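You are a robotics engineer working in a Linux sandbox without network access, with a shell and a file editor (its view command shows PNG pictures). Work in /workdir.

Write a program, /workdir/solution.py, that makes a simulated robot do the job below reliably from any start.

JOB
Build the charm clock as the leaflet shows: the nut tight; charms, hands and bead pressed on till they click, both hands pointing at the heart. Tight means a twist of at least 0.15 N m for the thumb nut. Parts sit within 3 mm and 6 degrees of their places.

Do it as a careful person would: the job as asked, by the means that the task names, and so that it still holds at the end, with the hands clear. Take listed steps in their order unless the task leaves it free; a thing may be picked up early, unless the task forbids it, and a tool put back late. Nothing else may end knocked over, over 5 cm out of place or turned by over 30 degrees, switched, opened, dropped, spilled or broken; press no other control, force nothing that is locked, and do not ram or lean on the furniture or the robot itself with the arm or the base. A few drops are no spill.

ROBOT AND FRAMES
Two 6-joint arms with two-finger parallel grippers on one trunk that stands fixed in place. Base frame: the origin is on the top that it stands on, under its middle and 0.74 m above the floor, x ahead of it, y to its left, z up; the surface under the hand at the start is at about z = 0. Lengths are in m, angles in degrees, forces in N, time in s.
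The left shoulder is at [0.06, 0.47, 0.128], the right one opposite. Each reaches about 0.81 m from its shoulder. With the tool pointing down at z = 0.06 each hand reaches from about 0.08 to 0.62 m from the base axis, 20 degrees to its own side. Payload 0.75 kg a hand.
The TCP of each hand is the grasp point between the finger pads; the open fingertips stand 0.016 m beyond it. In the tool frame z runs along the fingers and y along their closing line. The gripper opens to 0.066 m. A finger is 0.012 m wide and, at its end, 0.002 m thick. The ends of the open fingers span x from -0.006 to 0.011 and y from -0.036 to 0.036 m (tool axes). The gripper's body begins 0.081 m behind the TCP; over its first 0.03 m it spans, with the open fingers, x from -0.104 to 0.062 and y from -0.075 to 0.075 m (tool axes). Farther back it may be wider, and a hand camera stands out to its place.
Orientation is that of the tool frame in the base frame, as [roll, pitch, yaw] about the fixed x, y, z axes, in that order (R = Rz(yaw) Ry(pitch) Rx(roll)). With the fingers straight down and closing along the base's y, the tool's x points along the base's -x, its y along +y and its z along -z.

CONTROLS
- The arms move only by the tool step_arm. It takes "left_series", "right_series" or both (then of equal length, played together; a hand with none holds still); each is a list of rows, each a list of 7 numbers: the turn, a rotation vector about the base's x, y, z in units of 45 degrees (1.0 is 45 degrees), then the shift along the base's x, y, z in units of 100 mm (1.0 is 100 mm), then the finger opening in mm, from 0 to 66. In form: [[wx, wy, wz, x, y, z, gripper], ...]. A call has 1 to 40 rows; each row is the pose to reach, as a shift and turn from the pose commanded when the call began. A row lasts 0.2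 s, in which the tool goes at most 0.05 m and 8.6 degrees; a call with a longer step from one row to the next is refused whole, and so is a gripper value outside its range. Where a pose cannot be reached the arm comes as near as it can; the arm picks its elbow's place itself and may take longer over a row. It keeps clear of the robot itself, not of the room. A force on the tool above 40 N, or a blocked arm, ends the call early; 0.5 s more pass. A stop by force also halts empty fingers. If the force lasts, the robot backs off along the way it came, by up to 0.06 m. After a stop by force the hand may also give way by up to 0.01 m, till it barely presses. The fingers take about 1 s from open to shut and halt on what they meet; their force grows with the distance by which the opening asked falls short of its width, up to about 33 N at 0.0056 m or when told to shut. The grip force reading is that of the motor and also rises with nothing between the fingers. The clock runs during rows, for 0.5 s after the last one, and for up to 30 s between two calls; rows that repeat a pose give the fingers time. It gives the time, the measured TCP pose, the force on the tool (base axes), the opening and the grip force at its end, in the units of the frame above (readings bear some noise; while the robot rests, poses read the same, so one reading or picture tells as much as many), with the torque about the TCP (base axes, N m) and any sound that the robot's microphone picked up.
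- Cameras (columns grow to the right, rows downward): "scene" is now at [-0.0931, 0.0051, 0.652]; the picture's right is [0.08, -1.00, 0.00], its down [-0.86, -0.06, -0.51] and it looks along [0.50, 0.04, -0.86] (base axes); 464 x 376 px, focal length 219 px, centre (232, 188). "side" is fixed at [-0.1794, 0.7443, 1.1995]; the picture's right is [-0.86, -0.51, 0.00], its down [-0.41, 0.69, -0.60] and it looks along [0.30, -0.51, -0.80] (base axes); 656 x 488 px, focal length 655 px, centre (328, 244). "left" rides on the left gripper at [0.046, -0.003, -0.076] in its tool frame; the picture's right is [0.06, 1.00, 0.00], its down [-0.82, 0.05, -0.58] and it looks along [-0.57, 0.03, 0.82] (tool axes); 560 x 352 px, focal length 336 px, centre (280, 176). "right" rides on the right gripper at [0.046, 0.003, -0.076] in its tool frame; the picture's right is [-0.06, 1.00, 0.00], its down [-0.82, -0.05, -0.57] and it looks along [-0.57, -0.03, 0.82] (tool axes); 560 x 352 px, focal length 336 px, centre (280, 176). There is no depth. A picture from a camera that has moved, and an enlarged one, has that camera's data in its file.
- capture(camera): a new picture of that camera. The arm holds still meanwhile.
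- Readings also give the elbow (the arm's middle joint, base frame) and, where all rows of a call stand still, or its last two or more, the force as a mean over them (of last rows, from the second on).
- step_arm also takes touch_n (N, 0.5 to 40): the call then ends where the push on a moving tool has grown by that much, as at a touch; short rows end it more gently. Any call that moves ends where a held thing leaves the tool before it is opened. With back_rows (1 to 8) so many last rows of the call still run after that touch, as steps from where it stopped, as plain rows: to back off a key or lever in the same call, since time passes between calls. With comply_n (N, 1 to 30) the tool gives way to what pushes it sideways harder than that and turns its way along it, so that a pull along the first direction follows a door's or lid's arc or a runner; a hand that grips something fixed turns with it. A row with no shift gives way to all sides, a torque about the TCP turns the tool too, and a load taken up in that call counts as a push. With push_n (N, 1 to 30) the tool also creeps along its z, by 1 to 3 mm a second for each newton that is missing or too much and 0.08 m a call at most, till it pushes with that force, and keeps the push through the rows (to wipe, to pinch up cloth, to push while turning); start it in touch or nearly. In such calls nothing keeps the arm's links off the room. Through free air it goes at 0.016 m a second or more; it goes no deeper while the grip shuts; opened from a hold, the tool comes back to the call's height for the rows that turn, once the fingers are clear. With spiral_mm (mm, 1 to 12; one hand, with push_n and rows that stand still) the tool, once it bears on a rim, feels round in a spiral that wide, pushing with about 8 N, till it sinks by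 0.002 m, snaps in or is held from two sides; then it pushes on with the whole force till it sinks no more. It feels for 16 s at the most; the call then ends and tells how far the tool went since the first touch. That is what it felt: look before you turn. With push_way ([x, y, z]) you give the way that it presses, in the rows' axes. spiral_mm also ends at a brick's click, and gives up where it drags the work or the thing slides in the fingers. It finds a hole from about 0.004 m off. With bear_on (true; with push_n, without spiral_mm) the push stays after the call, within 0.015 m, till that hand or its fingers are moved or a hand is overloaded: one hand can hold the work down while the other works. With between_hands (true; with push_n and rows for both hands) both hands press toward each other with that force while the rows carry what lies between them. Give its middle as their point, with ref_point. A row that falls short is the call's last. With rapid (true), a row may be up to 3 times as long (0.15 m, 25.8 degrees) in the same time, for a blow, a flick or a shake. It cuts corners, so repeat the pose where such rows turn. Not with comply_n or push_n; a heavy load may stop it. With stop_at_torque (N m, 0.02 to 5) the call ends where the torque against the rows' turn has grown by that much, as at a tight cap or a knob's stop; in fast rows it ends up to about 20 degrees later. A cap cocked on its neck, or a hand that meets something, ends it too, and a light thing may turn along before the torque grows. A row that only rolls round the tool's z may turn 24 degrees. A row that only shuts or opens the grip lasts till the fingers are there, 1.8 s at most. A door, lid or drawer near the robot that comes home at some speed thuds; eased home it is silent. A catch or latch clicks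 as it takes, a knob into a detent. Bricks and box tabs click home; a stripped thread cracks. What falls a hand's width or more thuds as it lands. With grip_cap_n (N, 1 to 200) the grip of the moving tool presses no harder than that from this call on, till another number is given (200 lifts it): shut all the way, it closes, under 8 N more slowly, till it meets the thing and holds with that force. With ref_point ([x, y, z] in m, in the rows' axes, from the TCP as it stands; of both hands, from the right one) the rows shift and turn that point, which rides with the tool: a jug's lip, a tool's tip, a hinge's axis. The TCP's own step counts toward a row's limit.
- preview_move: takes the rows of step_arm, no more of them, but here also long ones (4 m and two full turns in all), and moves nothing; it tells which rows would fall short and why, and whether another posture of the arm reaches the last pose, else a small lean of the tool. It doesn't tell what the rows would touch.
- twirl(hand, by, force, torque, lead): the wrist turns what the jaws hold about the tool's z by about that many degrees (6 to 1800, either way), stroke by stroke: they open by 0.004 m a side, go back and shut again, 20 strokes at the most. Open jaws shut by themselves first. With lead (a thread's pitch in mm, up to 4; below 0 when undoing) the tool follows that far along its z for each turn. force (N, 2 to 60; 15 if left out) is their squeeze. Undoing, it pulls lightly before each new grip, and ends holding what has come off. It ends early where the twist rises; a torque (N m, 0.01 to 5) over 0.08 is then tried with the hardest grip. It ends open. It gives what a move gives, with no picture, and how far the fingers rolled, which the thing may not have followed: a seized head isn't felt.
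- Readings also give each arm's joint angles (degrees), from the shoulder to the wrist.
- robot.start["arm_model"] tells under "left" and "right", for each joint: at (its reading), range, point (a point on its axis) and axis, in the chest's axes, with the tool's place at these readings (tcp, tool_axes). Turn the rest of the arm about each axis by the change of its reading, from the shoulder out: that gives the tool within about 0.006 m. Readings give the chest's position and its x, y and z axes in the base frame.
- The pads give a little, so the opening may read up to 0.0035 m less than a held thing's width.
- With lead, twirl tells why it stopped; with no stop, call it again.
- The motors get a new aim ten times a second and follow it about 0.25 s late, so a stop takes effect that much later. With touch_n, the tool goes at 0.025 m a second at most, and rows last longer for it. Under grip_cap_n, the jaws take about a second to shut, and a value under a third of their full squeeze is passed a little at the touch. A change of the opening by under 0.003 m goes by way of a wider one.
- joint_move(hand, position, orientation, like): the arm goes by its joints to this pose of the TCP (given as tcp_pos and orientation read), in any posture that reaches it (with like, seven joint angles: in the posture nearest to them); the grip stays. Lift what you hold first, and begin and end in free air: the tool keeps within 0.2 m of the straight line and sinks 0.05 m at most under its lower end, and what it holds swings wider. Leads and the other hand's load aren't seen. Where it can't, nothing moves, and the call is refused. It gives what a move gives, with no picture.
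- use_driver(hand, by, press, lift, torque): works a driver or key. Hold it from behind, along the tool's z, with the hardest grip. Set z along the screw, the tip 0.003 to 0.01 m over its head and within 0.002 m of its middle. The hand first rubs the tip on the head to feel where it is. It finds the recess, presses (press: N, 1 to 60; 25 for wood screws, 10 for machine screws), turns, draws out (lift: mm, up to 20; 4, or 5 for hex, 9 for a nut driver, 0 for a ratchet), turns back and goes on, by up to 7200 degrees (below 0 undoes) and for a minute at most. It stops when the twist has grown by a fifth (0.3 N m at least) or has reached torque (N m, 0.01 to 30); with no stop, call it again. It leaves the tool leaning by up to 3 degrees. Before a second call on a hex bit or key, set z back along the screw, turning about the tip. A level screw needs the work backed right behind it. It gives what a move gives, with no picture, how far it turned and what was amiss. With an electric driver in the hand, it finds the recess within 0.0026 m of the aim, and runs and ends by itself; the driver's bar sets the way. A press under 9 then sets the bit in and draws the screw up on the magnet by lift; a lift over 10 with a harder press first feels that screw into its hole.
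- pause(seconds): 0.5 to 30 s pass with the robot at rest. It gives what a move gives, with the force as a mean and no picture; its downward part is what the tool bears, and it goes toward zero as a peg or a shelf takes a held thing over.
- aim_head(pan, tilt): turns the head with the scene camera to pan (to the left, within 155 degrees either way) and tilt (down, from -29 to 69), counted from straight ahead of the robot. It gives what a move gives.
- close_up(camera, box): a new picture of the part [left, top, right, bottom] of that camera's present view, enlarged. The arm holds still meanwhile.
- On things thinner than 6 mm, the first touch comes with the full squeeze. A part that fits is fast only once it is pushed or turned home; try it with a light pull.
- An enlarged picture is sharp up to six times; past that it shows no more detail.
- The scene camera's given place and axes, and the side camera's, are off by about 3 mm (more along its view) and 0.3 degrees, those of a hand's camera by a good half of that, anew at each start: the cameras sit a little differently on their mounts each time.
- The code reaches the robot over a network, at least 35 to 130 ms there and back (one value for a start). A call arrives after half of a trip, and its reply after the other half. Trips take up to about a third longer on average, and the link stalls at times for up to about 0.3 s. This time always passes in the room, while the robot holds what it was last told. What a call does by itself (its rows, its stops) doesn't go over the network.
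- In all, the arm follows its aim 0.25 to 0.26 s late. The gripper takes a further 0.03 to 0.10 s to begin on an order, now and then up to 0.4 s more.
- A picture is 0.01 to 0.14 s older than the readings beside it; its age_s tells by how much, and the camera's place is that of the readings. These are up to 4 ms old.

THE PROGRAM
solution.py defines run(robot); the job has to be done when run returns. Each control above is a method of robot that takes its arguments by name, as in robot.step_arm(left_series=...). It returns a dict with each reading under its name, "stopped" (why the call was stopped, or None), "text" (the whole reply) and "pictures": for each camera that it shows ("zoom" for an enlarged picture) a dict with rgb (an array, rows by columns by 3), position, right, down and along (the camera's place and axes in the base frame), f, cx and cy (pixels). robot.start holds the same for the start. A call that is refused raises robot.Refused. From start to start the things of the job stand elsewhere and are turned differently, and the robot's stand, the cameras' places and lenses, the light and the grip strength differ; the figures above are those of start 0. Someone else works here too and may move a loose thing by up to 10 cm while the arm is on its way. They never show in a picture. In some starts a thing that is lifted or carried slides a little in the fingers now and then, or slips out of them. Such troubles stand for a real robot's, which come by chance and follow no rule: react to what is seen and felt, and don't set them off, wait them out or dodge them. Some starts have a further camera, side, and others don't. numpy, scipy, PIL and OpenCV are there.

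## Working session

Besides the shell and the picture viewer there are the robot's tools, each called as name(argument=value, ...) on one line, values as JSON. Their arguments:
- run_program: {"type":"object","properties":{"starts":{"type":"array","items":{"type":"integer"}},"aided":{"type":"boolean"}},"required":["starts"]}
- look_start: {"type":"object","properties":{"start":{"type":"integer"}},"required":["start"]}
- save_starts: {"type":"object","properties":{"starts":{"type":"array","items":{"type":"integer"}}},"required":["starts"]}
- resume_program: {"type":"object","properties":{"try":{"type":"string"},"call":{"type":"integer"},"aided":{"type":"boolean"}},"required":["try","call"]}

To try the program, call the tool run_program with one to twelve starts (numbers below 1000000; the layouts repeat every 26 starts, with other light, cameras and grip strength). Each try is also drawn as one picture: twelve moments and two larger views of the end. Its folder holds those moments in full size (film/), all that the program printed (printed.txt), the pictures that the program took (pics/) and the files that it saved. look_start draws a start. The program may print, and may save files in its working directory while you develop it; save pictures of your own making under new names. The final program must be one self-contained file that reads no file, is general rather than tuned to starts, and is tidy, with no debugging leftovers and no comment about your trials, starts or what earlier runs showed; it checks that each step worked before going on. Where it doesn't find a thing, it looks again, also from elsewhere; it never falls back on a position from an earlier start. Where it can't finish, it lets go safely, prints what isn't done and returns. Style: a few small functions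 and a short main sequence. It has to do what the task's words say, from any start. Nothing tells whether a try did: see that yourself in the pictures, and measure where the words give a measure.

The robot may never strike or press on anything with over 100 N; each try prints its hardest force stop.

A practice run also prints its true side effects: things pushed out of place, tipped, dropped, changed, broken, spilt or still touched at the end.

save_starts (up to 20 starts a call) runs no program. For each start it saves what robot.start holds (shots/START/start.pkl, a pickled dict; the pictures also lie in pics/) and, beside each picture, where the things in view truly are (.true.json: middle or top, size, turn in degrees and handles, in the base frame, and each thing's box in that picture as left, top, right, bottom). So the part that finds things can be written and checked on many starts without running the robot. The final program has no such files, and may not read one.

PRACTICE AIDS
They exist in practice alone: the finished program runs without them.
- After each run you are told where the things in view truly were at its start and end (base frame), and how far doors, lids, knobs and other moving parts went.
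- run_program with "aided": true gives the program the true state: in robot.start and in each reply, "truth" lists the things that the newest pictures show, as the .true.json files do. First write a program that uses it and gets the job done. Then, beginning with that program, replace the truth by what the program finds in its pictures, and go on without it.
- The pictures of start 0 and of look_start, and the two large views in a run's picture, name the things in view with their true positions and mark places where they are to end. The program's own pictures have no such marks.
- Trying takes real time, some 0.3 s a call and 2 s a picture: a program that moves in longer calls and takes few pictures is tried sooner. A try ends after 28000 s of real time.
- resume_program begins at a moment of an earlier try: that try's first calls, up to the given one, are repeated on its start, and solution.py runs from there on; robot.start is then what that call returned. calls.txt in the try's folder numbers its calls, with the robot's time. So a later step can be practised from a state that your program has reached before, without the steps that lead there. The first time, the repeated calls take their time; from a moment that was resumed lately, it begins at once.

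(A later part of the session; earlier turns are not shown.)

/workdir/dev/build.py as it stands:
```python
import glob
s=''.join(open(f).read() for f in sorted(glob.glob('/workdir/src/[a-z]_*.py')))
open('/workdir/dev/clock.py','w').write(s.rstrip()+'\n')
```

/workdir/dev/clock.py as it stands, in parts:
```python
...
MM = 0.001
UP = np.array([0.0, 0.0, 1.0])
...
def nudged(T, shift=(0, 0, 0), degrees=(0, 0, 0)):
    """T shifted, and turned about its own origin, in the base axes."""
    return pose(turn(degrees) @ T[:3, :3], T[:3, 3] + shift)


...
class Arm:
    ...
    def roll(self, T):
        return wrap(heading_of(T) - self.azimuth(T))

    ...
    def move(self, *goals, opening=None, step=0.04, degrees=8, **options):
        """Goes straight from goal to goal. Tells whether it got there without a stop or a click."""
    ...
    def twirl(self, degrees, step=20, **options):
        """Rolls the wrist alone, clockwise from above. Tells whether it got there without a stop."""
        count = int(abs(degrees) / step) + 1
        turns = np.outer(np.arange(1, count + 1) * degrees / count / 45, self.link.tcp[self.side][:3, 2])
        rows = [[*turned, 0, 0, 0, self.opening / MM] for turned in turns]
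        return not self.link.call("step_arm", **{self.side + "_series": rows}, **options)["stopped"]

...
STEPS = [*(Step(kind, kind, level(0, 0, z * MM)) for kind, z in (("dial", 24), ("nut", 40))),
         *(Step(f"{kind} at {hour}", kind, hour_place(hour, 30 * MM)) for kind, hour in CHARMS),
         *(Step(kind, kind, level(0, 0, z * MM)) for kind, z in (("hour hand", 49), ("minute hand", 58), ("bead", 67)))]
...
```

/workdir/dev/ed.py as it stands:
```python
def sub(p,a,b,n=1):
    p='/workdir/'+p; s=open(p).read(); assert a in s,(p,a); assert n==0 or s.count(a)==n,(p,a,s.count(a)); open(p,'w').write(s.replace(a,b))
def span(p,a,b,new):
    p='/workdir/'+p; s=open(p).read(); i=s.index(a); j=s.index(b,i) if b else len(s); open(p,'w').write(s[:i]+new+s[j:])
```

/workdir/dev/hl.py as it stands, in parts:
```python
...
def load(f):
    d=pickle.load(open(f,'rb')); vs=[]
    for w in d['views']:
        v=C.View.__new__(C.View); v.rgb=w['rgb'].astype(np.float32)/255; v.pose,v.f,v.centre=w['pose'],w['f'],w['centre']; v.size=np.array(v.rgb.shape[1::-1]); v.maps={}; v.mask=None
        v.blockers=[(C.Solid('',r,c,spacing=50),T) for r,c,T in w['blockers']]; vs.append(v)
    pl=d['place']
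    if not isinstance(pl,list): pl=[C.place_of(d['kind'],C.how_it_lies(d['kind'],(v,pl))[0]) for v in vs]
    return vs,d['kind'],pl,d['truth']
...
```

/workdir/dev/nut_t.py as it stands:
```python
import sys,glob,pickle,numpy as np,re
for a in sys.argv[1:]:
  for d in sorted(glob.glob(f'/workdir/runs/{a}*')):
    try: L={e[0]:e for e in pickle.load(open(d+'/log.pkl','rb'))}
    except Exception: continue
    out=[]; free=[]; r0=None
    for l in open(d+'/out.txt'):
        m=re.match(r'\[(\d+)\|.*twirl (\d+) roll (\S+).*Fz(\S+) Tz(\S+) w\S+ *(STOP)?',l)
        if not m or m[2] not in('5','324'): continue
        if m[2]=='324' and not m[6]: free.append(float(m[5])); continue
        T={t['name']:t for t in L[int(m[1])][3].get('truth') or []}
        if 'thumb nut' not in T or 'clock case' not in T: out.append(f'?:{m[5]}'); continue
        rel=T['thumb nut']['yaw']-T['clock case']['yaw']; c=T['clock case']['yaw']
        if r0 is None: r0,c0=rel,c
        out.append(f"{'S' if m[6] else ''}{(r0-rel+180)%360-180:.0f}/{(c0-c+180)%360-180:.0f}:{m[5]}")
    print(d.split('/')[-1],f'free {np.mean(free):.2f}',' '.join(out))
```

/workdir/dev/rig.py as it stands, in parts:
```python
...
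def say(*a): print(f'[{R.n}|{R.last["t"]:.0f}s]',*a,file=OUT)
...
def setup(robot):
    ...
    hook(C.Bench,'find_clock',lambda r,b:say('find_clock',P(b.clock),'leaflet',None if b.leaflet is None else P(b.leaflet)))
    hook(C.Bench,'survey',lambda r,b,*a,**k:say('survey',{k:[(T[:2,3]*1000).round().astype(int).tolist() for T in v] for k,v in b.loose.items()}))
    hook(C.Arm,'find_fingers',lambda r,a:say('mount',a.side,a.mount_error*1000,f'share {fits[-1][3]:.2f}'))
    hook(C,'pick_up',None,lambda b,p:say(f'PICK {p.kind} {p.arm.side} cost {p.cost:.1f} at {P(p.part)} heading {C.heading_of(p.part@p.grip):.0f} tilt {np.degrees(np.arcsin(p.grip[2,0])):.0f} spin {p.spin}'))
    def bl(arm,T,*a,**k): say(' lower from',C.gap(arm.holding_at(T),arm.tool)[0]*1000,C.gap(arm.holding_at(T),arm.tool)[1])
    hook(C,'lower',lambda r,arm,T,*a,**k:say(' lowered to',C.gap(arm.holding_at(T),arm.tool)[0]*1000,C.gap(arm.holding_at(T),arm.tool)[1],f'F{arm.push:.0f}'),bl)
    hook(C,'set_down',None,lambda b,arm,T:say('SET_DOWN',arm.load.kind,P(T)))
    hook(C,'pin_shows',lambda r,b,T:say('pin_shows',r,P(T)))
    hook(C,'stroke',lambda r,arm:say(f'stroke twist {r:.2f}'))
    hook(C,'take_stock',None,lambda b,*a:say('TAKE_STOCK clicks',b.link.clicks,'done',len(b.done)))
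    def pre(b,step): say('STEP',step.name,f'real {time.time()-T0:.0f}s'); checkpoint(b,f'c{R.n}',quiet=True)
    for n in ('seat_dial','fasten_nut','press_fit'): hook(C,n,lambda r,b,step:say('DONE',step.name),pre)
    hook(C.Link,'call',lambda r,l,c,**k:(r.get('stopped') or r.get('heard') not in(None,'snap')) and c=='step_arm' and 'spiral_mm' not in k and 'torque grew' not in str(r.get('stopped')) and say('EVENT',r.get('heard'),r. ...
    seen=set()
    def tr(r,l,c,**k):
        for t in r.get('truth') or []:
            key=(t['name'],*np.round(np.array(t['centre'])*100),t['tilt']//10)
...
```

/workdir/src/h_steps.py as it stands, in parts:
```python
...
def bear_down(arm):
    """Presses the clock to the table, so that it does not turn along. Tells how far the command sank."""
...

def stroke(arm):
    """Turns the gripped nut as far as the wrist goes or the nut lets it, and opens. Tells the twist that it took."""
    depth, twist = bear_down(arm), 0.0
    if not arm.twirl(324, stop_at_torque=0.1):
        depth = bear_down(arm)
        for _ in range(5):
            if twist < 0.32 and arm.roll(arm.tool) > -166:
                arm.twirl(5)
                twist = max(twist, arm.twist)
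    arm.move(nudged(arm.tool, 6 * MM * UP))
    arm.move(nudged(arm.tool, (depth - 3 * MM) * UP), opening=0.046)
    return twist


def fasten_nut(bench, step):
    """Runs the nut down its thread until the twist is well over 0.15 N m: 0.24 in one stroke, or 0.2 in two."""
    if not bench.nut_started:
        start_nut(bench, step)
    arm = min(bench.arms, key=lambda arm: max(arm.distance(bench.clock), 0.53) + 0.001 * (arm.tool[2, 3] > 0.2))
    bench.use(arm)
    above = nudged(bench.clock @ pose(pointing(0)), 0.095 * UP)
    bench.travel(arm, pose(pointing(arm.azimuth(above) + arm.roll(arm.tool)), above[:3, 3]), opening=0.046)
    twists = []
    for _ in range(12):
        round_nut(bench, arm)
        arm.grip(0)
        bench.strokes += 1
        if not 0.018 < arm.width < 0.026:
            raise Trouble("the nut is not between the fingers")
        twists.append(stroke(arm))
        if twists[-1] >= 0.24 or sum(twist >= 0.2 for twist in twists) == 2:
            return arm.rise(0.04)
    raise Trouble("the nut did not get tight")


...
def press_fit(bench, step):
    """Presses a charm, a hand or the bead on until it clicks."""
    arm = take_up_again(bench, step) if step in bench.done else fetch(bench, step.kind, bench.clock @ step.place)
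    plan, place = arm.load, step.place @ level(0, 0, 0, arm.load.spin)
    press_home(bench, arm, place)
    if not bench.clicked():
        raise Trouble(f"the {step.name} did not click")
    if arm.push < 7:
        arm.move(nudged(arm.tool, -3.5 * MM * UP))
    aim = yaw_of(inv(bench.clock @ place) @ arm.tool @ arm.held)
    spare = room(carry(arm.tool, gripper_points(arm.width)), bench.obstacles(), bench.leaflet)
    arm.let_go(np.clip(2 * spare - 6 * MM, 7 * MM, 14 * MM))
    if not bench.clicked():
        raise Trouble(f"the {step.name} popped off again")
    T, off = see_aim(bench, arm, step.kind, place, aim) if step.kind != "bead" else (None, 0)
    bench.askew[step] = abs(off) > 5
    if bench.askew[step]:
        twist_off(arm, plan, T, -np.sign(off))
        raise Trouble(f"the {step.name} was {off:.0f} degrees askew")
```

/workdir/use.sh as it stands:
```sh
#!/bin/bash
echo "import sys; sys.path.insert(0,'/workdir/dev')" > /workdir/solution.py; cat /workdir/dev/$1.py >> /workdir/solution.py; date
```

```bash
cd /workdir && for d in runs/057*; do echo "${d#runs/}: $(grep -E "STEP|END" $d/out.txt | sed -E 's/^\[([0-9]+)\|.*/\1/' | awk 'NR>1{printf "%d ",$1-p} {p=$1}')"; done; grep -hE "ARITH|EVENT None|Traceback" runs/057*/out.txt | cut -c1-150; awk '/STEP pink flower at 11/{p=1} /STEP hour/{p=0} p' runs/057_start1007/out.txt | grep -vE "cmd\[|preview" | cut -c1-130 | head -24
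```

```text
057_start1001: 47 156 38 30 30 30 27 28 27 29 20 61 26 27 57 34 70 38 30 
057_start1006: 38 118 38 28 26 26 26 27 26 49 35 26 54 54 32 31 29 
057_start1007: 37 135 43 28 28 26 27 34 27 27 27 32 29 171 76 35 29 33 
057_start1008: 53 155 37 27 27 33 27 27 33 22 37 30 30 28 25 32 50 28 32 
057_start1009: 38 130 37 11 55 27 27 27 27 34 24 36 27 26 28 27 35 30 55 41 
057_start1010: 47 216 36 31 24 37 19 127 28 27 27 27 27 14 58 28 48 55 44 39 31 
057_start1011: 49 167 35 26 29 26 26 27 27 29 27 27 30 26 38 58 49 32 
057_start1013: 45 151 18 43 27 26 33 27 31 26 29 42 39 33 33 32 26 28 39 
[465|428s] EVENT None stopped in row 16 (right hand): the held thing left the tool; the commanded pose is now the measured one
[509|507s] STEP pink flower at 11 real 992s
[647|507s] PICK pink flower right cost 6.0 at [  87.8 -344.3    0.0] y27.8 t0.0 heading -152 tilt -28 spin 288
[649|533s]  sight pink flower [  92.2 -350.5    6.0] y28.7 t0.8 d [ 4.4 -6.2  6.0] share 0.93
[652|536s]  sight pink flower [  91.0 -349.9    5.9] y27.3 t0.4 d [-1.2  0.6 -0.1] share 0.97
[656|538s]  sight pink flower [  91.1 -349.8    6.1] y27.1 t0.7 d [0.2 0.1 0.1] share 0.97
[660|541s]  sight pink flower [  91.0 -350.1    5.9] y27.0 t0.9 d [-0.1 -0.2 -0.2] share 0.96
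[664|544s]  sight pink flower [  91.1 -350.0    6.0] y26.9 t1.0 d [0.1 0.1 0.0] share 0.97
[668|546s]  sight pink flower [  91.0 -350.0    6.0] y27.0 t1.0 d [-0.0  0.0 -0.0] share 0.96
[672|549s]  sight pink flower [  91.0 -349.9    6.0] y26.9 t1.1 d [0.0 0.0 0.1] share 0.96
[675|552s] !! pick_up the fingers did not get around the pink flower
[675|552s] !! press_fit the fingers did not get around the pink flower
[675|552s] TAKE_STOCK clicks 11 done 13
[679|560s] find_clock [262.1  18.8   0.0] y8.7 t0.0 leaflet [ 455.0 -130.0    0.0] y0.0 t0.0
[680|560s] STEP pink flower at 11 real 1108s
[689|560s] survey {'pink flower': [[88, -344]], 'hour hand': [[190, 180]], 'minute hand': [[170, 294]], 'bead': [[365, -195]]}
[697|584s]  lies 0.93 [  91.5 -351.2    1.7] y26.7 t0.8
[697|584s] INSPECT pink flower [  91.5 -351.2    0.2] y26.7 t0.8 [('flower charm', -62.0, 0)]
[730|584s] PICK pink flower right cost 9.8 at [  91.5 -351.2    0.2] y26.7 t0.0 heading 63 tilt 22 spin 216
[732|596s]  sight pink flower [  95.3 -352.0    0.3] y27.8 t1.0 d [ 3.8 -0.8  0.2] share 0.93
[735|599s]  sight pink flower [  95.0 -350.7    3.5] y27.7 t0.8 d [-0.3  1.4  3.2] share 0.96
[739|602s]  sight pink flower [  95.1 -350.1    3.3] y28.0 t0.4 d [ 0.1  0.6 -0.2] share 0.95
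[742|610s]  held pink flower [ 0.2 -0.9 17.3] d [ 0.6  0.0 -1.6] [-0.0 -0.3  0.5] share 0.99 
[742|610s]  clock [267.3   9.5  -0.9] y8.1 t0.0 d [ 5.2 -9.3 -0.9] lean [-0.1 -2.9  0.0] share 0.98
[745|613s]  held pink flower [ 0.2 -0.8 17.4] d [-0.0  0.0  0.1] [-0.2 -0.1 -0.0] share 0.95 
```

```bash
cd /workdir && python3 - <<'E'
import glob,re,numpy as np
R=[]
for f in glob.glob('runs/048*/out.txt')+glob.glob('runs/05[67]*/out.txt')+glob.glob('runs/05[01]*/out.txt'):
    for l in open(f):
        m=re.search(r'AIMED (.*) (\S+) share (\S+) aim (\S+) true \[(-?\d+)',l)
        if m:
            p=72 if 'flower' in m[1] or 'star' in m[1] else 360
            R.append((f[5:-8],m[1],(float(m[2])+p/2)%p-p/2,float(m[3]),float(m[5])))
a=np.array([r[2:] for r in R]); print(len(a),'err',np.percentile(a[:,0]-a[:,2],[0,1,10,50,90,99,100]).round(1),'share min',a[:,1].min())
for r in R:
    if 2.5<abs(r[2])<7 : print(r[0],r[1],np.round(r[2:],2))
E
awk '/STEP star at 9/{p=1} /STEP blue/{p=0} p' runs/057_start1010/out.txt | grep -E "STEP|PICK|INSPECT|SET_DOWN|!!" | cut -c1-130;  awk '/STEP nut/{p=1} /STEP heart/{p=0} p' runs/057_start1010/out.txt | grep -E "PICK|stroke|SET_DOWN|!!" | cut -c1-100
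```

```text
179 err [-2.5 -1.7 -0.9  0.2  1.3  2.2  3. ] share min 0.87
057_start1008 blue flower [3.8  0.94 5.  ]
[400|394s] STEP star at 9 real 770s
[402|394s] PICK star right cost 1.6 at [ 165.2 -211.9    0.0] y46.0 t0.0 heading -242 tilt 0 spin 0
[413|405s] !! press_fit the star slipped out
[419|411s] STEP star at 9 real 795s
[434|426s] INSPECT star [57.1 25.9  0.3] y13.4 t1.2 [('star charm', 71.0, 0)]
[521|432s] PICK star left cost 4.7 at [57.1 25.9  0.3] y13.4 t0.0 heading -167 tilt -28 spin 72
[67|50s] PICK nut left cost 6.7 at [363.9 202.0   0.0] y8.4 t0.0 heading -37 tilt -20 spin 345
[112|107s] stroke twist 0.00
[125|124s] stroke twist 0.00
[138|141s] stroke twist 0.00
[147|155s] stroke twist 0.00
[159|170s] stroke twist 0.00
[171|186s] stroke twist 0.00
[190|209s] stroke twist 0.20
[213|231s] stroke twist 0.08
[240|253s] stroke twist 0.12
[266|275s] stroke twist 0.23
```

```bash
cd /workdir && python3 dev/nut_t.py 057; awk '/^\[172\|/{p=1} /^\[241\|/{p=0} p' runs/057_start1010/out.txt | sed -E 's/ +/ /g' | cut -c1-110
```

```text
057_start1001 free 0.03 S0/0:-0.14 0/0:0.13 0/0:0.18 0/0:0.22 0/0:0.18 0/0:0.01 S-2/3:-0.20 -2/3:0.20 1/3:0.29 2/3:0.26 3/3:0.24 3/3:0.18
057_start1006 free 0.02 S0/0:-0.06 3/0:0.14 7/0:0.16 11/0:0.23 15/0:0.32
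057_start1007 free 0.02 S0/0:-0.10 0/0:0.30 2/1:0.39
057_start1008 free 0.03 S0/0:-0.06 0/0:0.22 3/0:0.32
057_start1009 free 0.01 S0/0:0.03 1/-1:0.25 0/1:0.37
057_start1010 free 0.00 S0/0:-0.05 0/0:0.11 0/0:0.14 0/0:0.15 1/0:0.11 5/0:0.20 S5/0:-0.04 5/0:0.01 5/0:0.08 5/0:0.00 5/0:0.01 5/0:0.07 S6/-1:-0.01 6/-1:0.08 6/-1:0.08 6/-1:0.06 6/-1:0.12 6/-1:0.09 S5/-2:-0.11 5/-2:-0.01 5/-2:0.02 5/-2:0.12 5/-2:0.23 5/-2:-0.02
057_start1011 free 0.03 S0/0:-0.04 4/0:0.05 9/0:0.05 14/0:0.03 19/0:0.05 24/0:0.07 S109/-8:-0.05 109/-8:0.33
057_start1013 free 0.03 S0/0:-0.14 0/0:0.18 3/0:0.26 6/0:0.35
[172|191s] twirl -324 roll 161.1 z62.4 Fz-0.6 Tz-0.01 w46.4 
[173|191s] clock [320.1 -64.8 -1.0] y5.3 t0.0 d [-3.1 -5.0 0.2] lean [2.2 0.6 0.0] share 1.00
[174|192s] r cmd[-3.6 -5.9 -3.0]1° got[-4.5 -5.3 -2.5] z60.1 F[ 2.9 4.7 -1.1] Tz-0.03 w46.4 
[175|192s] clock [319.9 -64.9 -1.2] y5.4 t0.0 d [-0.2 -0.2 -0.2] lean [2.2 0.6 0.0] share 1.00
[176|193s] r cmd[0.0 0.0 0.0]0° got[-1.1 -0.1 0.3] z60.1 F[2.4 3.5 0.1] Tz-0.03 w22.2 
[177|194s] r cmd[ 0.0 0.0 -6.0]0° got[0.4 0.3 0.0] z60.1 F[ 1.0 1.8 -0.4] Tz-0.04 w21.4 
[178|195s] r cmd[ 0.0 0.0 -3.0]0° got[0.0 0.0 0.0] z60.1 F[-0.2 -0.6 4.7] Tz-0.04 w21.4 
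[179|196s] r cmd[ 0.0 0.0 -3.0]0° got[ 0.1 0.1 -0.5] z59.6 F[ 0.1 -1.1 8.6] Tz-0.01 w21.4 
[180|197s] r cmd[ 0.0 0.0 -3.0]0° got[ 0.3 0.2 -0.8] z58.8 F[-1.1 -1.6 8.2] Tz-0.01 w21.4 
[181|200s] twirl 324 roll -115.9 z55.5 Fz-0.3 Tz-0.05 w21.3 STOP 
[182|201s] r cmd[ 0.0 0.0 -6.0]0° got[ 0.2 -0.2 0.0] z55.5 F[-2.0 -4.1 6.8] Tz-0.05 w21.4 
[183|202s] r cmd[ 0.0 0.0 -3.0]0° got[ 0.2 0.6 -0.4] z55.1 F[-3.1 -5.0 10.4] Tz-0.03 w21.6 
[184|203s] twirl 5 roll -119.4 z54.6 Fz8.3 Tz0.11 w21.6 
[185|204s] twirl 5 roll -123.8 z54.5 Fz5.4 Tz0.14 w21.4 
[186|205s] twirl 5 roll -129.2 z54.3 Fz4.5 Tz0.15 w21.5 
[187|206s] twirl 5 roll -134.6 z54.4 Fz4.6 Tz0.11 w21.3 
[188|206s] twirl 5 roll -138.7 z54.4 Fz3.3 Tz0.20 w21.3 
[189|207s] r cmd[0.0 0.0 6.0]0° got[-1.0 -1.7 0.2] z54.6 F[-2.2 -2.8 0.9] Tz0.15 w21.3 
[190|209s] r cmd[0.0 0.0 6.0]0° got[-0.2 -1.6 1.9] z56.5 F[-1.6 -2.1 -1.3] Tz0.01 w46.3 
[190|209s] stroke twist 0.20
[191|212s] twirl -303 roll 161.5 z52.7 Fz-0.8 Tz0.01 w46.3 
[192|212s] clock [319.3 -68.5 -1.0] y7.6 t0.0 d [-0.6 -3.6 0.1] lean [2.2 0.6 0.0] share 1.00
[193|214s] r cmd[ 0.0 0.0 18.8]0° got[-2.6 -1.3 13.3] z66.1 F[ 0.7 0.9 -2.8] Tz0.02 w46.3 
[194|215s] r cmd[ 1.7 -2.8 -4.9]3° got[ 3.1 -0.3 0.3] z66.4 F[ 2.3 3.6 -0.5] Tz-0.01 w46.3 
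[195|216s] r cmd[-1.4 -2.5 -5.1]0° got[-1.5 -2.7 -5.3] z61.1 F[ 2.7 4.4 -0.7] Tz0.04 w46.3 
[196|216s] clock [318.6 -68.0 -1.0] y7.6 t0.0 d [-0.6 0.4 -0.0] lean [2.2 0.6 0.0] share 1.00
[197|217s] r cmd[0.0 0.0 0.0]0° got[-1.5 0.6 -0.4] z60.8 F[ 2.6 5.4 -0.4] Tz-0.02 w22.6 
[198|218s] r cmd[ 0.0 0.0 -6.0]0° got[-0.1 -0.1 0.0] z60.8 F[1.2 3.6 1.4] Tz-0.04 w22.6 
[199|219s] r cmd[ 0.0 0.0 -3.0]0° got[0.0 0.0 0.0] z60.8 F[-0.7 -1.0 7.3] Tz-0.01 w22.6 
[200|220s] r cmd[ 0.0 0.0 -3.0]0° got[ 0.2 0.2 -0.6] z60.2 F[-0.6 -1.0 8.9] Tz-0.08 w22.6 
[201|220s] r cmd[ 0.0 0.0 -3.0]0° got[ 0.8 0.1 -1.1] z59.1 F[-1.2 -1.9 7.9] Tz-0.07 w22.9 
[202|222s] twirl 324 roll 140.4 z58.9 Fz-1.4 Tz-0.04 w0.0 STOP 
[203|222s] r cmd[ 0.0 0.0 -6.0]0° got[ 0.3 0.7 -1.1] z57.8 F[2.1 1.8 3.0] Tz-0.03 w0.0 
[204|223s] r cmd[ 0.0 0.0 -3.0]0° got[ 0.2 0.6 -1.1] z56.7 F[2.2 1.2 3.8] Tz0.00 w0.0 
[205|224s] r cmd[ 0.0 0.0 -3.0]0° got[ 0.3 0.5 -1.2] z55.5 F[1.3 0.1 4.0] Tz0.00 w0.0 
[206|225s] r cmd[ 0.0 0.0 -3.0]0° got[ 0.4 0.3 -0.8] z54.7 F[ 0.3 -0.4 10.3] Tz0.00 w0.0 
[207|226s] twirl 5 roll 135.7 z54.6 Fz14.0 Tz0.01 w0.0 
[208|226s] twirl 5 roll 131.4 z54.5 Fz11.7 Tz0.08 w0.0 
[209|227s] twirl 5 roll 126.3 z54.5 Fz9.1 Tz0.00 w0.0 
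[210|228s] twirl 5 roll 121.2 z54.7 Fz10.3 Tz0.01 w0.0 
[211|229s] twirl 5 roll 116.6 z54.6 Fz10.1 Tz0.07 w0.0 
[212|230s] r cmd[0.0 0.0 6.0]0° got[-0.1 0.0 0.1] z54.7 F[2.5 1.8 3.5] Tz0.01 w0.0 
[213|231s] r cmd[ 0.0 0.0 12.0]0° got[-6.5 -1.3 3.0] z57.7 F[-1.1 -1.8 -0.8] Tz0.04 w45.6 
[213|231s] stroke twist 0.08
[214|232s] twirl -47 roll 162.5 z61.6 Fz0.1 Tz0.01 w45.7 
[215|232s] clock [310.4 -73.3 -1.1] y7.9 t0.0 d [-8.3 -5.3 -0.1] lean [2.2 0.6 0.0] share 1.00
[216|233s] r cmd[-10.8 -5.1 -2.5]2° got[-9.5 -2.0 -5.7] z56.4 F[ 1.3 2.7 -0.7] Tz0.00 w45.7 
[217|234s] r cmd[-1.3 -3.0 0.0]0° got[-2.9 -4.8 -4.1] z52.3 F[ 2.4 4.7 -1.3] Tz-0.04 w45.7 
[218|235s] r cmd[1.6 1.8 0.0]0° got[ 0.0 -0.1 0.2] z52.5 F[ 1.2 1.5 -2.2] Tz-0.03 w45.7 
[219|235s] clock [310.5 -73.0 -1.3] y8.0 t0.0 d [ 0.1 0.3 -0.2] lean [2.2 0.6 0.0] share 1.00
[220|236s] r cmd[ 0.0 0.0 19.2]0° got[-1.2 0.8 15.2] z67.3 F[ 0.7 0.3 -1.1] Tz0.00 w45.7 
[221|237s] r cmd[ 1.5 2.0 -6.2]1° got[ 3.3 3.6 -0.9] z66.4 F[ 2.9 4.1 -1.0] Tz-0.01 w45.7 
[222|238s] r cmd[-1.8 -1.6 -5.4]0° got[-1.7 -2.0 -6.2] z60.2 F[ 2.3 4.5 -0.6] Tz-0.07 w45.7 
[223|238s] clock [310.1 -72.9 -1.2] y8.0 t0.0 d [-0.4 0.1 0.1] lean [2.2 0.6 0.0] share 1.00
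[224|239s] r cmd[0.0 0.0 0.0]0° got[-2.1 1.0 0.3] z60.3 F[ 1.6 3.2 -0.6] Tz0.02 w22.4 
[225|240s] r cmd[ 0.0 0.0 -6.0]0° got[ 0.0 -0.1 -0.1] z60.2 F[-0.2 0.2 5.7] Tz-0.01 w22.4 
[226|241s] r cmd[ 0.0 0.0 -3.0]0° got[ 0.1 0.1 -0.3] z59.9 F[-1.5 -1.3 8.9] Tz-0.10 w22.9 
[227|242s] r cmd[ 0.0 0.0 -3.0]0° got[ 0.5 0.3 -0.7] z59.2 F[-1.1 -2.5 7.3] Tz-0.07 w22.9 
[228|242s] r cmd[ 0.0 0.0 -3.0]0° got[ 0.5 0.1 -1.0] z58.2 F[-1.6 -2.3 8.5] Tz-0.10 w22.8 
[229|244s] twirl 324 roll 140.1 z58.1 Fz2.5 Tz-0.01 w0.0 STOP 
[230|244s] r cmd[ 0.0 0.0 -6.0]0° got[-0.8 1.9 -0.9] z57.2 F[1.7 1.1 2.0] Tz-0.02 w0.0 
[231|245s] r cmd[ 0.0 0.0 -3.0]0° got[ 0.3 0.5 -1.2] z56.0 F[0.9 0.6 2.8] Tz0.01 w0.0 
[232|246s] r cmd[ 0.0 0.0 -3.0]0° got[ 0.4 0.6 -1.1] z54.9 F[0.8 0.8 6.0] Tz-0.04 w0.0 
[233|247s] r cmd[ 0.0 0.0 -3.0]0° got[ 0.0 0.0 -0.3] z54.6 F[-0.1 -0.8 14.9] Tz-0.07 w0.0 
[234|248s] twirl 5 roll 136.3 z54.7 Fz13.1 Tz0.08 w0.0 
[235|249s] twirl 5 roll 131.4 z54.5 Fz10.1 Tz0.08 w0.0 
[236|250s] twirl 5 roll 126.2 z54.5 Fz10.1 Tz0.06 w0.0 
[237|250s] twirl 5 roll 121.2 z54.4 Fz11.2 Tz0.12 w0.0 
[238|251s] twirl 5 roll 116.7 z54.4 Fz14.6 Tz0.09 w0.0 
[239|252s] r cmd[0.0 0.0 6.0]0° got[0.0 0.1 0.0] z54.4 F[2.5 0.4 5.9] Tz0.07 w0.0 
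[240|253s] r cmd[ 0.0 0.0 12.0]0° got[-7.2 -3.3 0.9] z55.3 F[-0.6 -1.6 -2.0] Tz0.03 w46.4 
[240|253s] stroke twist 0.12
```

```bash
cd /workdir && cat > dev/nut_u.py <<'E'
import sys,glob,pickle,numpy as np,re
for a in sys.argv[1:]:
  for d in sorted(glob.glob(f'/workdir/runs/{a}*')):
    try: L={e[0]:e for e in pickle.load(open(d+'/log.pkl','rb'))}
    except Exception: continue
    def rel(n):
        T={t['name']:t for t in L[n][3].get('truth') or []}
        if 'thumb nut' in T and 'clock case' in T: return (T['thumb nut']['yaw']-T['clock case']['yaw'])%360
    first=None; mv=[]; prev=None; best=0; zs=[]; cz=0; last=None
    for l in open(d+'/out.txt'):
        m=re.search(r' clock \[ *\S+ +\S+ +(\S+)\]',l)
        if m: cz=float(m[1])
        m=re.match(r'\[(\d+)\|.*twirl (\d+) roll (\S+) z(\S+) Fz(\S+) Tz(\S+) w(\S+) *(STOP)?',l)
        if not m or m[2] not in('5','324'): continue
        n=int(m[1])
        if first is None: first=rel(n-1)
        r=rel(n)
        if m[2]=='5':
            if float(m[6])>best: best=float(m[6]); at=f'tip {float(m[4])-15.6-cz:.1f} Fz {m[5]} w{m[7]}'
            if r is not None and prev is not None and 1.5<(prev-r)%360<20: mv.append(float(m[6]))
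        prev=r; last=r if r is not None else last
    if first is not None: print(d.split('/')[-1],f'first {first:.0f} last {last:.0f} turned {(first-last)%360:.0f} best {best:.2f} moving {mv[-1:]}',at)
E
python3 dev/nut_u.py 046 047 048 056 057 | sort -k7 -n
```

```text
047_start271 first 317 last 317 turned 0 best 0.33 moving [] tip 42.8 Fz 3.8 w21.9
048_start316 first 146 last 141 turned 5 best 0.33 moving [0.33] tip 43.5 Fz 5.2 w21.5
046_start281 first 65 last 57 turned 8 best 0.38 moving [0.38] tip 45.2 Fz 5.9 w21.3
048_start321 first 290 last 282 turned 8 best 0.28 moving [] tip 42.8 Fz 6.7 w21.5
046_start279 first 258 last 249 turned 9 best 0.29 moving [0.29] tip 41.3 Fz 5.6 w22.0
047_start279 first 257 last 248 turned 9 best 0.32 moving [0.32] tip 43.6 Fz 3.9 w22.1
048_start314 first 242 last 232 turned 10 best 0.40 moving [0.4] tip 41.6 Fz 5.0 w21.6
056_start1003 first 9 last 359 turned 10 best 0.26 moving [] tip 40.0 Fz 4.7 w21.5
048_start324 first 6 last 355 turned 11 best 0.32 moving [] tip 44.1 Fz 9.1 w21.1
057_start1011 first 64 last 53 turned 11 best 0.33 moving [0.07] tip 44.3 Fz 9.5 w21.4
046_start275 first 9 last 357 turned 12 best 0.34 moving [] tip 43.8 Fz 6.0 w21.3
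047_start292 first 220 last 208 turned 12 best 0.32 moving [] tip 42.8 Fz 8.7 w21.0
048_start322 first 187 last 175 turned 12 best 0.34 moving [0.34] tip 42.5 Fz 6.9 w21.3
057_start1008 first 128 last 116 turned 12 best 0.32 moving [0.32] tip 42.4 Fz 8.1 w21.4
057_start1001 first 73 last 60 turned 13 best 0.29 moving [0.29] tip 43.1 Fz 7.0 w21.6
046_start271 first 145 last 131 turned 14 best 0.27 moving [] tip 42.8 Fz 11.9 w21.9
046_start277 first 37 last 23 turned 14 best 0.34 moving [0.34] tip 43.4 Fz 9.3 w21.4
047_start277 first 38 last 24 turned 14 best 0.37 moving [0.37] tip 42.0 Fz 5.8 w21.3
048_start317 first 67 last 53 turned 14 best 0.37 moving [] tip 43.8 Fz 11.3 w21.4
048_start318 first 220 last 206 turned 14 best 0.33 moving [0.33] tip 43.3 Fz 9.2 w21.2
057_start1007 first 255 last 241 turned 14 best 0.39 moving [0.39] tip 43.1 Fz 8.4 w21.3
046_start276 first 96 last 81 turned 15 best 0.34 moving [0.34] tip 43.7 Fz 9.4 w21.3
046_start278 first 278 last 263 turned 15 best 0.32 moving [0.32] tip 41.6 Fz 12.7 w21.8
046_start284 first 218 last 203 turned 15 best 0.37 moving [0.37] tip 43.8 Fz 3.4 w21.3
047_start274 first 218 last 203 turned 15 best 0.32 moving [] tip 43.2 Fz 9.0 w21.5
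047_start278 first 266 last 251 turned 15 best 0.32 moving [0.27] tip 42.3 Fz 9.7 w22.0
047_start288 first 263 last 248 turned 15 best 0.36 moving [] tip 44.7 Fz 8.6 w21.3
048_start312 first 213 last 198 turned 15 best 0.36 moving [0.36] tip 43.0 Fz 8.0 w21.4
048_start315 first 308 last 293 turned 15 best 0.35 moving [0.35] tip 41.5 Fz 5.7 w21.7
057_start1006 first 266 last 251 turned 15 best 0.32 moving [0.32] tip 41.8 Fz 17.0 w21.0
057_start1013 first 191 last 176 turned 15 best 0.35 moving [0.35] tip 41.3 Fz 5.5 w21.3
046_start273 first 70 last 54 turned 16 best 0.32 moving [] tip 43.3 Fz 7.9 w21.3
046_start274 first 216 last 200 turned 16 best 0.38 moving [0.38] tip 43.4 Fz 4.9 w21.5
047_start286 first 233 last 217 turned 16 best 0.39 moving [] tip 43.2 Fz 6.2 w21.6
047_start290 first 153 last 137 turned 16 best 0.31 moving [0.31] tip 42.1 Fz 6.6 w21.8
048_start320 first 209 last 193 turned 16 best 0.36 moving [0.36] tip 43.2 Fz 6.8 w21.4
057_start1010 first 9 last 353 turned 16 best 0.23 moving [0.2] tip 40.6 Fz 13.5 w15.2
046_start261 first 49 last 32 turned 17 best 0.36 moving [] tip 42.2 Fz 8.1 w21.4
046_start267 first 267 last 249 turned 18 best 0.39 moving [0.39] tip 43.4 Fz 4.5 w21.3
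047_start291 first 82 last 64 turned 18 best 0.44 moving [] tip 42.4 Fz 5.3 w21.3
057_start1009 first 73 last 55 turned 18 best 0.37 moving [] tip 44.4 Fz 4.4 w21.1
048_start334 first 28 last 9 turned 19 best 0.37 moving [0.37] tip 44.1 Fz 7.7 w21.6
056_start1006 first 273 last 254 turned 19 best 0.38 moving [0.38] tip 41.2 Fz 13.7 w21.0
056_start1001 first 74 last 53 turned 21 best 0.25 moving [0.25] tip 44.3 Fz 5.2 w21.3
048_start332 first 130 last 100 turned 30 best 0.33 moving [0.33] tip 42.9 Fz 5.2 w22.0
047_start284 first 177 last 189 turned 348 best 0.33 moving [0.33] tip 44.0 Fz 8.5 w21.1
047_start289 first 288 last 290 turned 358 best 0.32 moving [0.32] tip 41.7 Fz 9.3 w21.7
```

```bash
cd /workdir && cat > /tmp/e.py <<'E'
import sys; sys.path.insert(0,'dev')
from ed import *
span('src/h_steps.py','def stroke(arm):','    arm.move(nudged(arm.tool, 6 * MM * UP))','''def on_nut(arm):
    return 0.018 < arm.width < 0.026


def stroke(arm, seated):
    """Turns the gripped nut as far as the wrist goes or the nut lets it, and opens. Tells the twist that it took."""
    depth, twist = bear_down(arm), 0.0
    if not seated and not arm.twirl(324, stop_at_torque=0.1) and on_nut(arm):
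        depth, seated = bear_down(arm), True
    for _ in range(5):
        if seated and on_nut(arm) and twist < 0.32 and arm.roll(arm.tool) > -166:
            arm.twirl(5)
            twist = max(twist, arm.twist * on_nut(arm))
''')
sub('src/h_steps.py','''        if not 0.018 < arm.width < 0.026:
''','''        if not on_nut(arm):
''')
sub('src/h_steps.py','''        twists.append(stroke(arm))
        if twists[-1] >= 0.24 or sum(twist >= 0.2 for twist in twists) == 2:
''','''        twists.append(stroke(arm, seated=max(twists) > 0.14))
        if twists[-1] >= 0.24 or sum(twist >= 0.19 for twist in twists) == 2:
''')
sub('src/h_steps.py','    twists = []\n','    twists = [0.0]\n')
sub('src/h_steps.py','or 0.2 in two','or 0.19 in two')
sub('src/h_steps.py','abs(off) > 5','abs(off) > 4.2')
sub('dev/rig.py',"lambda r,arm:say(f'stroke","lambda r,arm,**k:say(f'stroke")
E
python3 /tmp/e.py && python3 dev/build.py && python3 dev/lint.py && cat > dev/t16.py <<'E'
from rig import *
@guarded
def run(robot):
    C.STEPS[2:]=[]
    f=C.stroke; n=[0]
    def g(arm,**k):
        t=f(arm,**k)
        if t>0.14 or n[0]: n[0]+=1
        return min(t,0.16) if n[0]<5 else t
    C.stroke=g
    C.run(robot)
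E
./use.sh t16
```

```text
0 long lines []
triple blanks 0
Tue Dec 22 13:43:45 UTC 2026
```

run_program(starts=[1010,1003,1001,321], aided=true)

```text
start 1010: the program ran to its end; ended at 333 s after 324 calls; force stops 0; side effects: none; picture: runs/058_start1010/film.png
truly, at the start (base frame, m): clock case middle [0.321, -0.059, 0.037], turned -86.0 degrees; clock dial middle [0.29, 0.363, 0.01], turned -134.0 degrees; thumb nut middle [0.361, 0.208, 0.005], turned -42.0 degrees; flower charm middle [0.137, -0.149, 0.006], turned 39.0 degrees; star charm middle [0.163, -0.205, 0.006], turned 100.0 degrees; flower charm middle [0.201, -0.351, 0.006], turned 144.0 degrees; heart charm middle [0.27, -0.438, 0.006], turned 122.0 degrees; flower charm middle [0.337, -0.249, 0.006], turned -92.0 degrees; flower charm middle [0.373, -0.313, 0.006], turned -49.0 degrees; star charm middle [0.226, -0.276, 0.006], turned 30.0 degrees; flower charm middle [0.144, -0.362, 0.006], turned 31.0 degrees; flower charm middle [0.386, -0.215, 0.006], turned -113.0 degrees; star charm middle [0.441, -0.282, 0.006], turned 96.0 degrees; flower charm middle [0.452, -0.419, 0.006], turned -160.0 degrees; flower charm middle [0.419, -0.472, 0.006], turned 20.0 degrees; hour hand middle [0.151, 0.058, 0.005], turned 21.0 degrees
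truly, at the end (base frame, m): clock case middle [0.304, -0.081, 0.037], turned -91.0 degrees; clock dial middle [0.303, -0.081, 0.032], turned -91.0 degrees; thumb nut middle [0.304, -0.081, 0.044], turned -86.0 degrees; flower charm middle [0.137, -0.149, 0.006], turned 39.0 degrees; star charm middle [0.163, -0.205, 0.006], turned 100.0 degrees; flower charm middle [0.201, -0.351, 0.006], turned 144.0 degrees; heart charm middle [0.27, -0.438, 0.006], turned 122.0 degrees; flower charm middle [0.337, -0.249, 0.006], turned -92.0 degrees; flower charm middle [0.373, -0.313, 0.006], turned -49.0 degrees; star charm middle [0.226, -0.276, 0.006], turned 30.0 degrees; flower charm middle [0.144, -0.362, 0.006], turned 31.0 degrees; flower charm middle [0.386, -0.215, 0.006], turned -113.0 degrees; star charm middle [0.441, -0.282, 0.006], turned 96.0 degrees; flower charm middle [0.452, -0.419, 0.006], turned -160.0 degrees; flower charm middle [0.419, -0.472, 0.006], turned 20.0 degrees; hour hand middle [0.151, 0.058, 0.005], turned 21.0 degrees
dial: the dial slipped out
dial: the dial is not where it was
The clock is built.

start 1003: the program ran to its end; ended at 256 s after 274 calls; force stops 0; side effects: none; picture: runs/058_start1003/film.png
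truly, at the start (base frame, m): clock case middle [0.336, -0.042, 0.037], turned -94.0 degrees; clock dial middle [0.204, 0.269, 0.013], turned 28.0 degrees; thumb nut middle [0.473, 0.129, 0.005], turned -68.0 degrees; flower charm middle [0.285, -0.234, 0.006], turned 114.0 degrees; star charm middle [0.205, -0.259, 0.006], turned 53.0 degrees; flower charm middle [0.337, -0.333, 0.006], turned -155.0 degrees; heart charm middle [0.308, -0.45, 0.006], turned -137.0 degrees; flower charm middle [0.414, -0.22, 0.006], turned -104.0 degrees; flower charm middle [0.355, -0.26, 0.006], turned -33.0 degrees; star charm middle [0.229, -0.2, 0.006], turned -6.0 degrees; flower charm middle [0.417, -0.489, 0.006], turned -7.0 degrees; flower charm middle [0.484, -0.078, 0.006], turned 74.0 degrees; star charm middle [0.416, -0.273, 0.006], turned 140.0 degrees; flower charm middle [0.476, -0.417, 0.006], turned -178.0 degrees; flower charm middle [0.462, -0.343, 0.006], turned -92.0 degrees; hour hand middle [0.154, 0.115, 0.005], turned 39.0 degrees
truly, at the end (base frame, m): clock case middle [0.329, -0.053, 0.037], turned -100.0 degrees; clock dial middle [0.33, -0.052, 0.032], turned -100.0 degrees; thumb nut middle [0.329, -0.053, 0.044], turned -135.0 degrees; flower charm middle [0.285, -0.234, 0.006], turned 114.0 degrees; star charm middle [0.205, -0.259, 0.006], turned 53.0 degrees; flower charm middle [0.337, -0.333, 0.006], turned -155.0 degrees; heart charm middle [0.308, -0.45, 0.006], turned -137.0 degrees; flower charm middle [0.414, -0.22, 0.006], turned -104.0 degrees; flower charm middle [0.355, -0.26, 0.006], turned -33.0 degrees; star charm middle [0.229, -0.2, 0.006], turned -6.0 degrees; flower charm middle [0.417, -0.489, 0.006], turned -7.0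 degrees; flower charm middle [0.484, -0.078, 0.006], turned 74.0 degrees; star charm middle [0.416, -0.273, 0.006], turned 140.0 degrees; flower charm middle [0.476, -0.417, 0.006], turned -178.0 degrees; flower charm middle [0.462, -0.343, 0.006], turned -92.0 degrees; hour hand middle [0.154, 0.115, 0.005], turned 39.0 degrees
The clock is built.

start 1001: the program ran to its end; ended at 251 s after 249 calls; force stops 0; side effects: none; picture: runs/058_start1001/film.png
truly, at the start (base frame, m): clock case middle [0.228, 0.03, 0.037], turned 88.0 degrees; clock dial middle [0.225, 0.336, 0.016], turned 1.0 degrees; thumb nut middle [0.051, 0.29, 0.005], turned 136.0 degrees; flower charm middle [0.118, -0.217, 0.006], turned -78.0 degrees; star charm middle [0.153, -0.159, 0.006], turned 146.0 degrees; flower charm middle [0.209, -0.27, 0.006], turned -89.0 degrees; heart charm middle [0.239, -0.385, 0.006], turned -119.0 degrees; flower charm middle [0.254, -0.135, 0.006], turned -40.0 degrees; flower charm middle [0.269, -0.211, 0.006], turned -53.0 degrees; star charm middle [0.264, -0.285, 0.006], turned -3.0 degrees; flower charm middle [0.349, -0.332, 0.006], turned 164.0 degrees; flower charm middle [0.378, -0.072, 0.006], turned -138.0 degrees; star charm middle [0.327, -0.183, 0.006], turned -178.0 degrees; flower charm middle [0.404, -0.252, 0.006], turned -146.0 degrees; flower charm middle [0.18, -0.406, 0.006], turned -172.0 degrees; hour hand middle [0.221, 0.209, 0.005], turned -35.0 degrees
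truly, at the end (base frame, m): clock case middle [0.222, 0.049, 0.037], turned 86.0 degrees; clock dial middle [0.222, 0.049, 0.032], turned 87.0 degrees; thumb nut middle [0.222, 0.049, 0.044], turned 139.0 degrees; flower charm middle [0.118, -0.217, 0.006], turned -78.0 degrees; star charm middle [0.153, -0.159, 0.006], turned 146.0 degrees; flower charm middle [0.209, -0.27, 0.006], turned -89.0 degrees; heart charm middle [0.239, -0.385, 0.006], turned -119.0 degrees; flower charm middle [0.254, -0.135, 0.006], turned -40.0 degrees; flower charm middle [0.269, -0.211, 0.006], turned -53.0 degrees; star charm middle [0.264, -0.285, 0.006], turned -3.0 degrees; flower charm middle [0.349, -0.332, 0.006], turned 164.0 degrees; flower charm middle [0.378, -0.072, 0.006], turned -138.0 degrees; star charm middle [0.327, -0.183, 0.006], turned -178.0 degrees; flower charm middle [0.404, -0.252, 0.006], turned -146.0 degrees; flower charm middle [0.18, -0.406, 0.006], turned -172.0 degrees; hour hand middle [0.221, 0.209, 0.005], turned -35.0 degrees
The clock is built.

start 321: the program ran to its end; ended at 310 s after 300 calls; force stops 0; side effects: none; picture: runs/058_start321/film.png
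truly, at the start (base frame, m): clock case middle [0.342, -0.05, 0.037], turned -93.0 degrees; clock dial middle [0.378, 0.291, 0.014], turned 19.0 degrees; thumb nut middle [0.512, 0.085, 0.005], turned -152.0 degrees; flower charm middle [0.164, -0.123, 0.006], turned 92.0 degrees; star charm middle [0.223, -0.195, 0.006], turned -120.0 degrees; flower charm middle [0.146, -0.236, 0.006], turned -169.0 degrees; heart charm middle [0.199, -0.442, 0.006], turned -4.0 degrees; flower charm middle [0.406, -0.224, 0.006], turned -56.0 degrees; flower charm middle [0.334, -0.22, 0.006], turned -29.0 degrees; star charm middle [0.321, -0.323, 0.006], turned 121.0 degrees; flower charm middle [0.394, -0.369, 0.006], turned 85.0 degrees; flower charm middle [0.484, -0.196, 0.006], turned 146.0 degrees; star charm middle [0.508, -0.285, 0.006], turned 131.0 degrees; flower charm middle [0.417, -0.292, 0.006], turned -61.0 degrees; flower charm middle [0.477, -0.384, 0.006], turned 145.0 degrees; hour hand middle [0.222, 0.161, 0.005], turned -23.0 degrees
truly, at the end (base frame, m): clock case middle [0.326, -0.067, 0.037], turned -100.0 degrees; clock dial middle [0.327, -0.067, 0.032], turned -100.0 degrees; thumb nut middle [0.326, -0.067, 0.044], turned 167.0 degrees; flower charm middle [0.164, -0.123, 0.006], turned 92.0 degrees; star charm middle [0.223, -0.195, 0.006], turned -120.0 degrees; flower charm middle [0.146, -0.236, 0.006], turned -169.0 degrees; heart charm middle [0.199, -0.442, 0.006], turned -4.0 degrees; flower charm middle [0.406, -0.224, 0.006], turned -56.0 degrees; flower charm middle [0.334, -0.22, 0.006], turned -29.0 degrees; star charm middle [0.321, -0.323, 0.006], turned 121.0 degrees; flower charm middle [0.394, -0.369, 0.006], turned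 85.0 degrees; flower charm middle [0.484, -0.196, 0.006], turned 146.0 degrees; star charm middle [0.508, -0.285, 0.006], turned 131.0 degrees; flower charm middle [0.417, -0.292, 0.006], turned -61.0 degrees; flower charm middle [0.477, -0.384, 0.006], turned 145.0 degrees; hour hand middle [0.222, 0.161, 0.005], turned -23.0 degrees
nut: the nut did not get tight
The clock is built.
```

```bash
cd /workdir && ls runs | tail -8 && python3 dev/nut_t.py 058 2>&1 | tail -60; grep -il crack runs/058*/* 2>/dev/null
```

```text
057_start1009
057_start1010
057_start1011
057_start1013
058_start1001
058_start1003
058_start1010
058_start321
058_start1001 free -0.00 S0/0:-0.10 0/0:0.16 2/0:0.20 4/0:0.32 4/1:0.03 4/1:-0.04 4/1:0.04 4/1:0.22 4/1:0.29 5/2:-0.02 5/2:-0.05 5/2:0.06 5/2:0.15 5/2:0.19 5/3:-0.02 5/3:-0.04 5/3:0.01 5/3:0.14 5/3:0.29 5/4:0.08 5/4:0.03 5/4:-0.07 5/4:0.08 5/4:0.25
058_start1003 free 0.03 S0/0:-0.17 -1/0:0.10 0/0:0.15 3/0:0.18 5/0:0.22 6/0:0.20 7/0:-0.06 7/0:-0.03 7/0:0.10 7/0:0.22 7/0:0.24 6/1:-0.02 6/1:-0.04 6/1:0.10 7/1:0.24 7/1:0.29 7/3:-0.01 7/3:0.07 7/3:0.05 7/3:0.11 7/3:0.23 7/4:0.06 7/4:0.02 7/4:0.00 7/4:0.16 8/4:0.31
058_start1010 free 0.02 S0/0:-0.08 -1/0:0.13 1/0:0.21 4/0:0.18 5/0:0.16 5/0:0.16 5/0:0.19 5/0:0.25 5/1:0.26 6/1:0.18 6/1:0.18 5/3:0.09 5/3:0.20 5/3:0.20 6/4:0.20 6/4:0.15 6/5:0.10 6/5:0.09 6/5:0.16 5/5:0.05 6/4:0.06 6/4:0.16 6/4:0.22 5/5:0.18 6/5:0.17 6/6:-0.15 6/6:0.08 6/6:0.23 6/6:0.25 6/7:0.22
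058_start321 free 0.01 S0/0:-0.18 0/0:0.17 1/0:0.25 4/0:0.31 5/0:0.29 4/1:0.26 5/1:0.00 5/1:-0.08 5/1:0.07 5/1:0.25 6/1:0.36 6/3:-0.02 6/3:0.04 6/3:-0.04 6/3:0.08 6/3:0.41 7/4:0.09 7/4:0.08 7/4:-0.03 7/4:0.12 7/4:0.23 7/5:0.02 7/5:0.01 7/5:-0.06 7/5:0.06 7/5:0.21 7/6:0.03 7/6:-0.10 7/6:0.00 7/6:0.09 7/6:0.16 S7/7:-0.12 7/7:0.19 7/7:0.11 7/8:0.31 7/9:0.03 7/9:0.09
```

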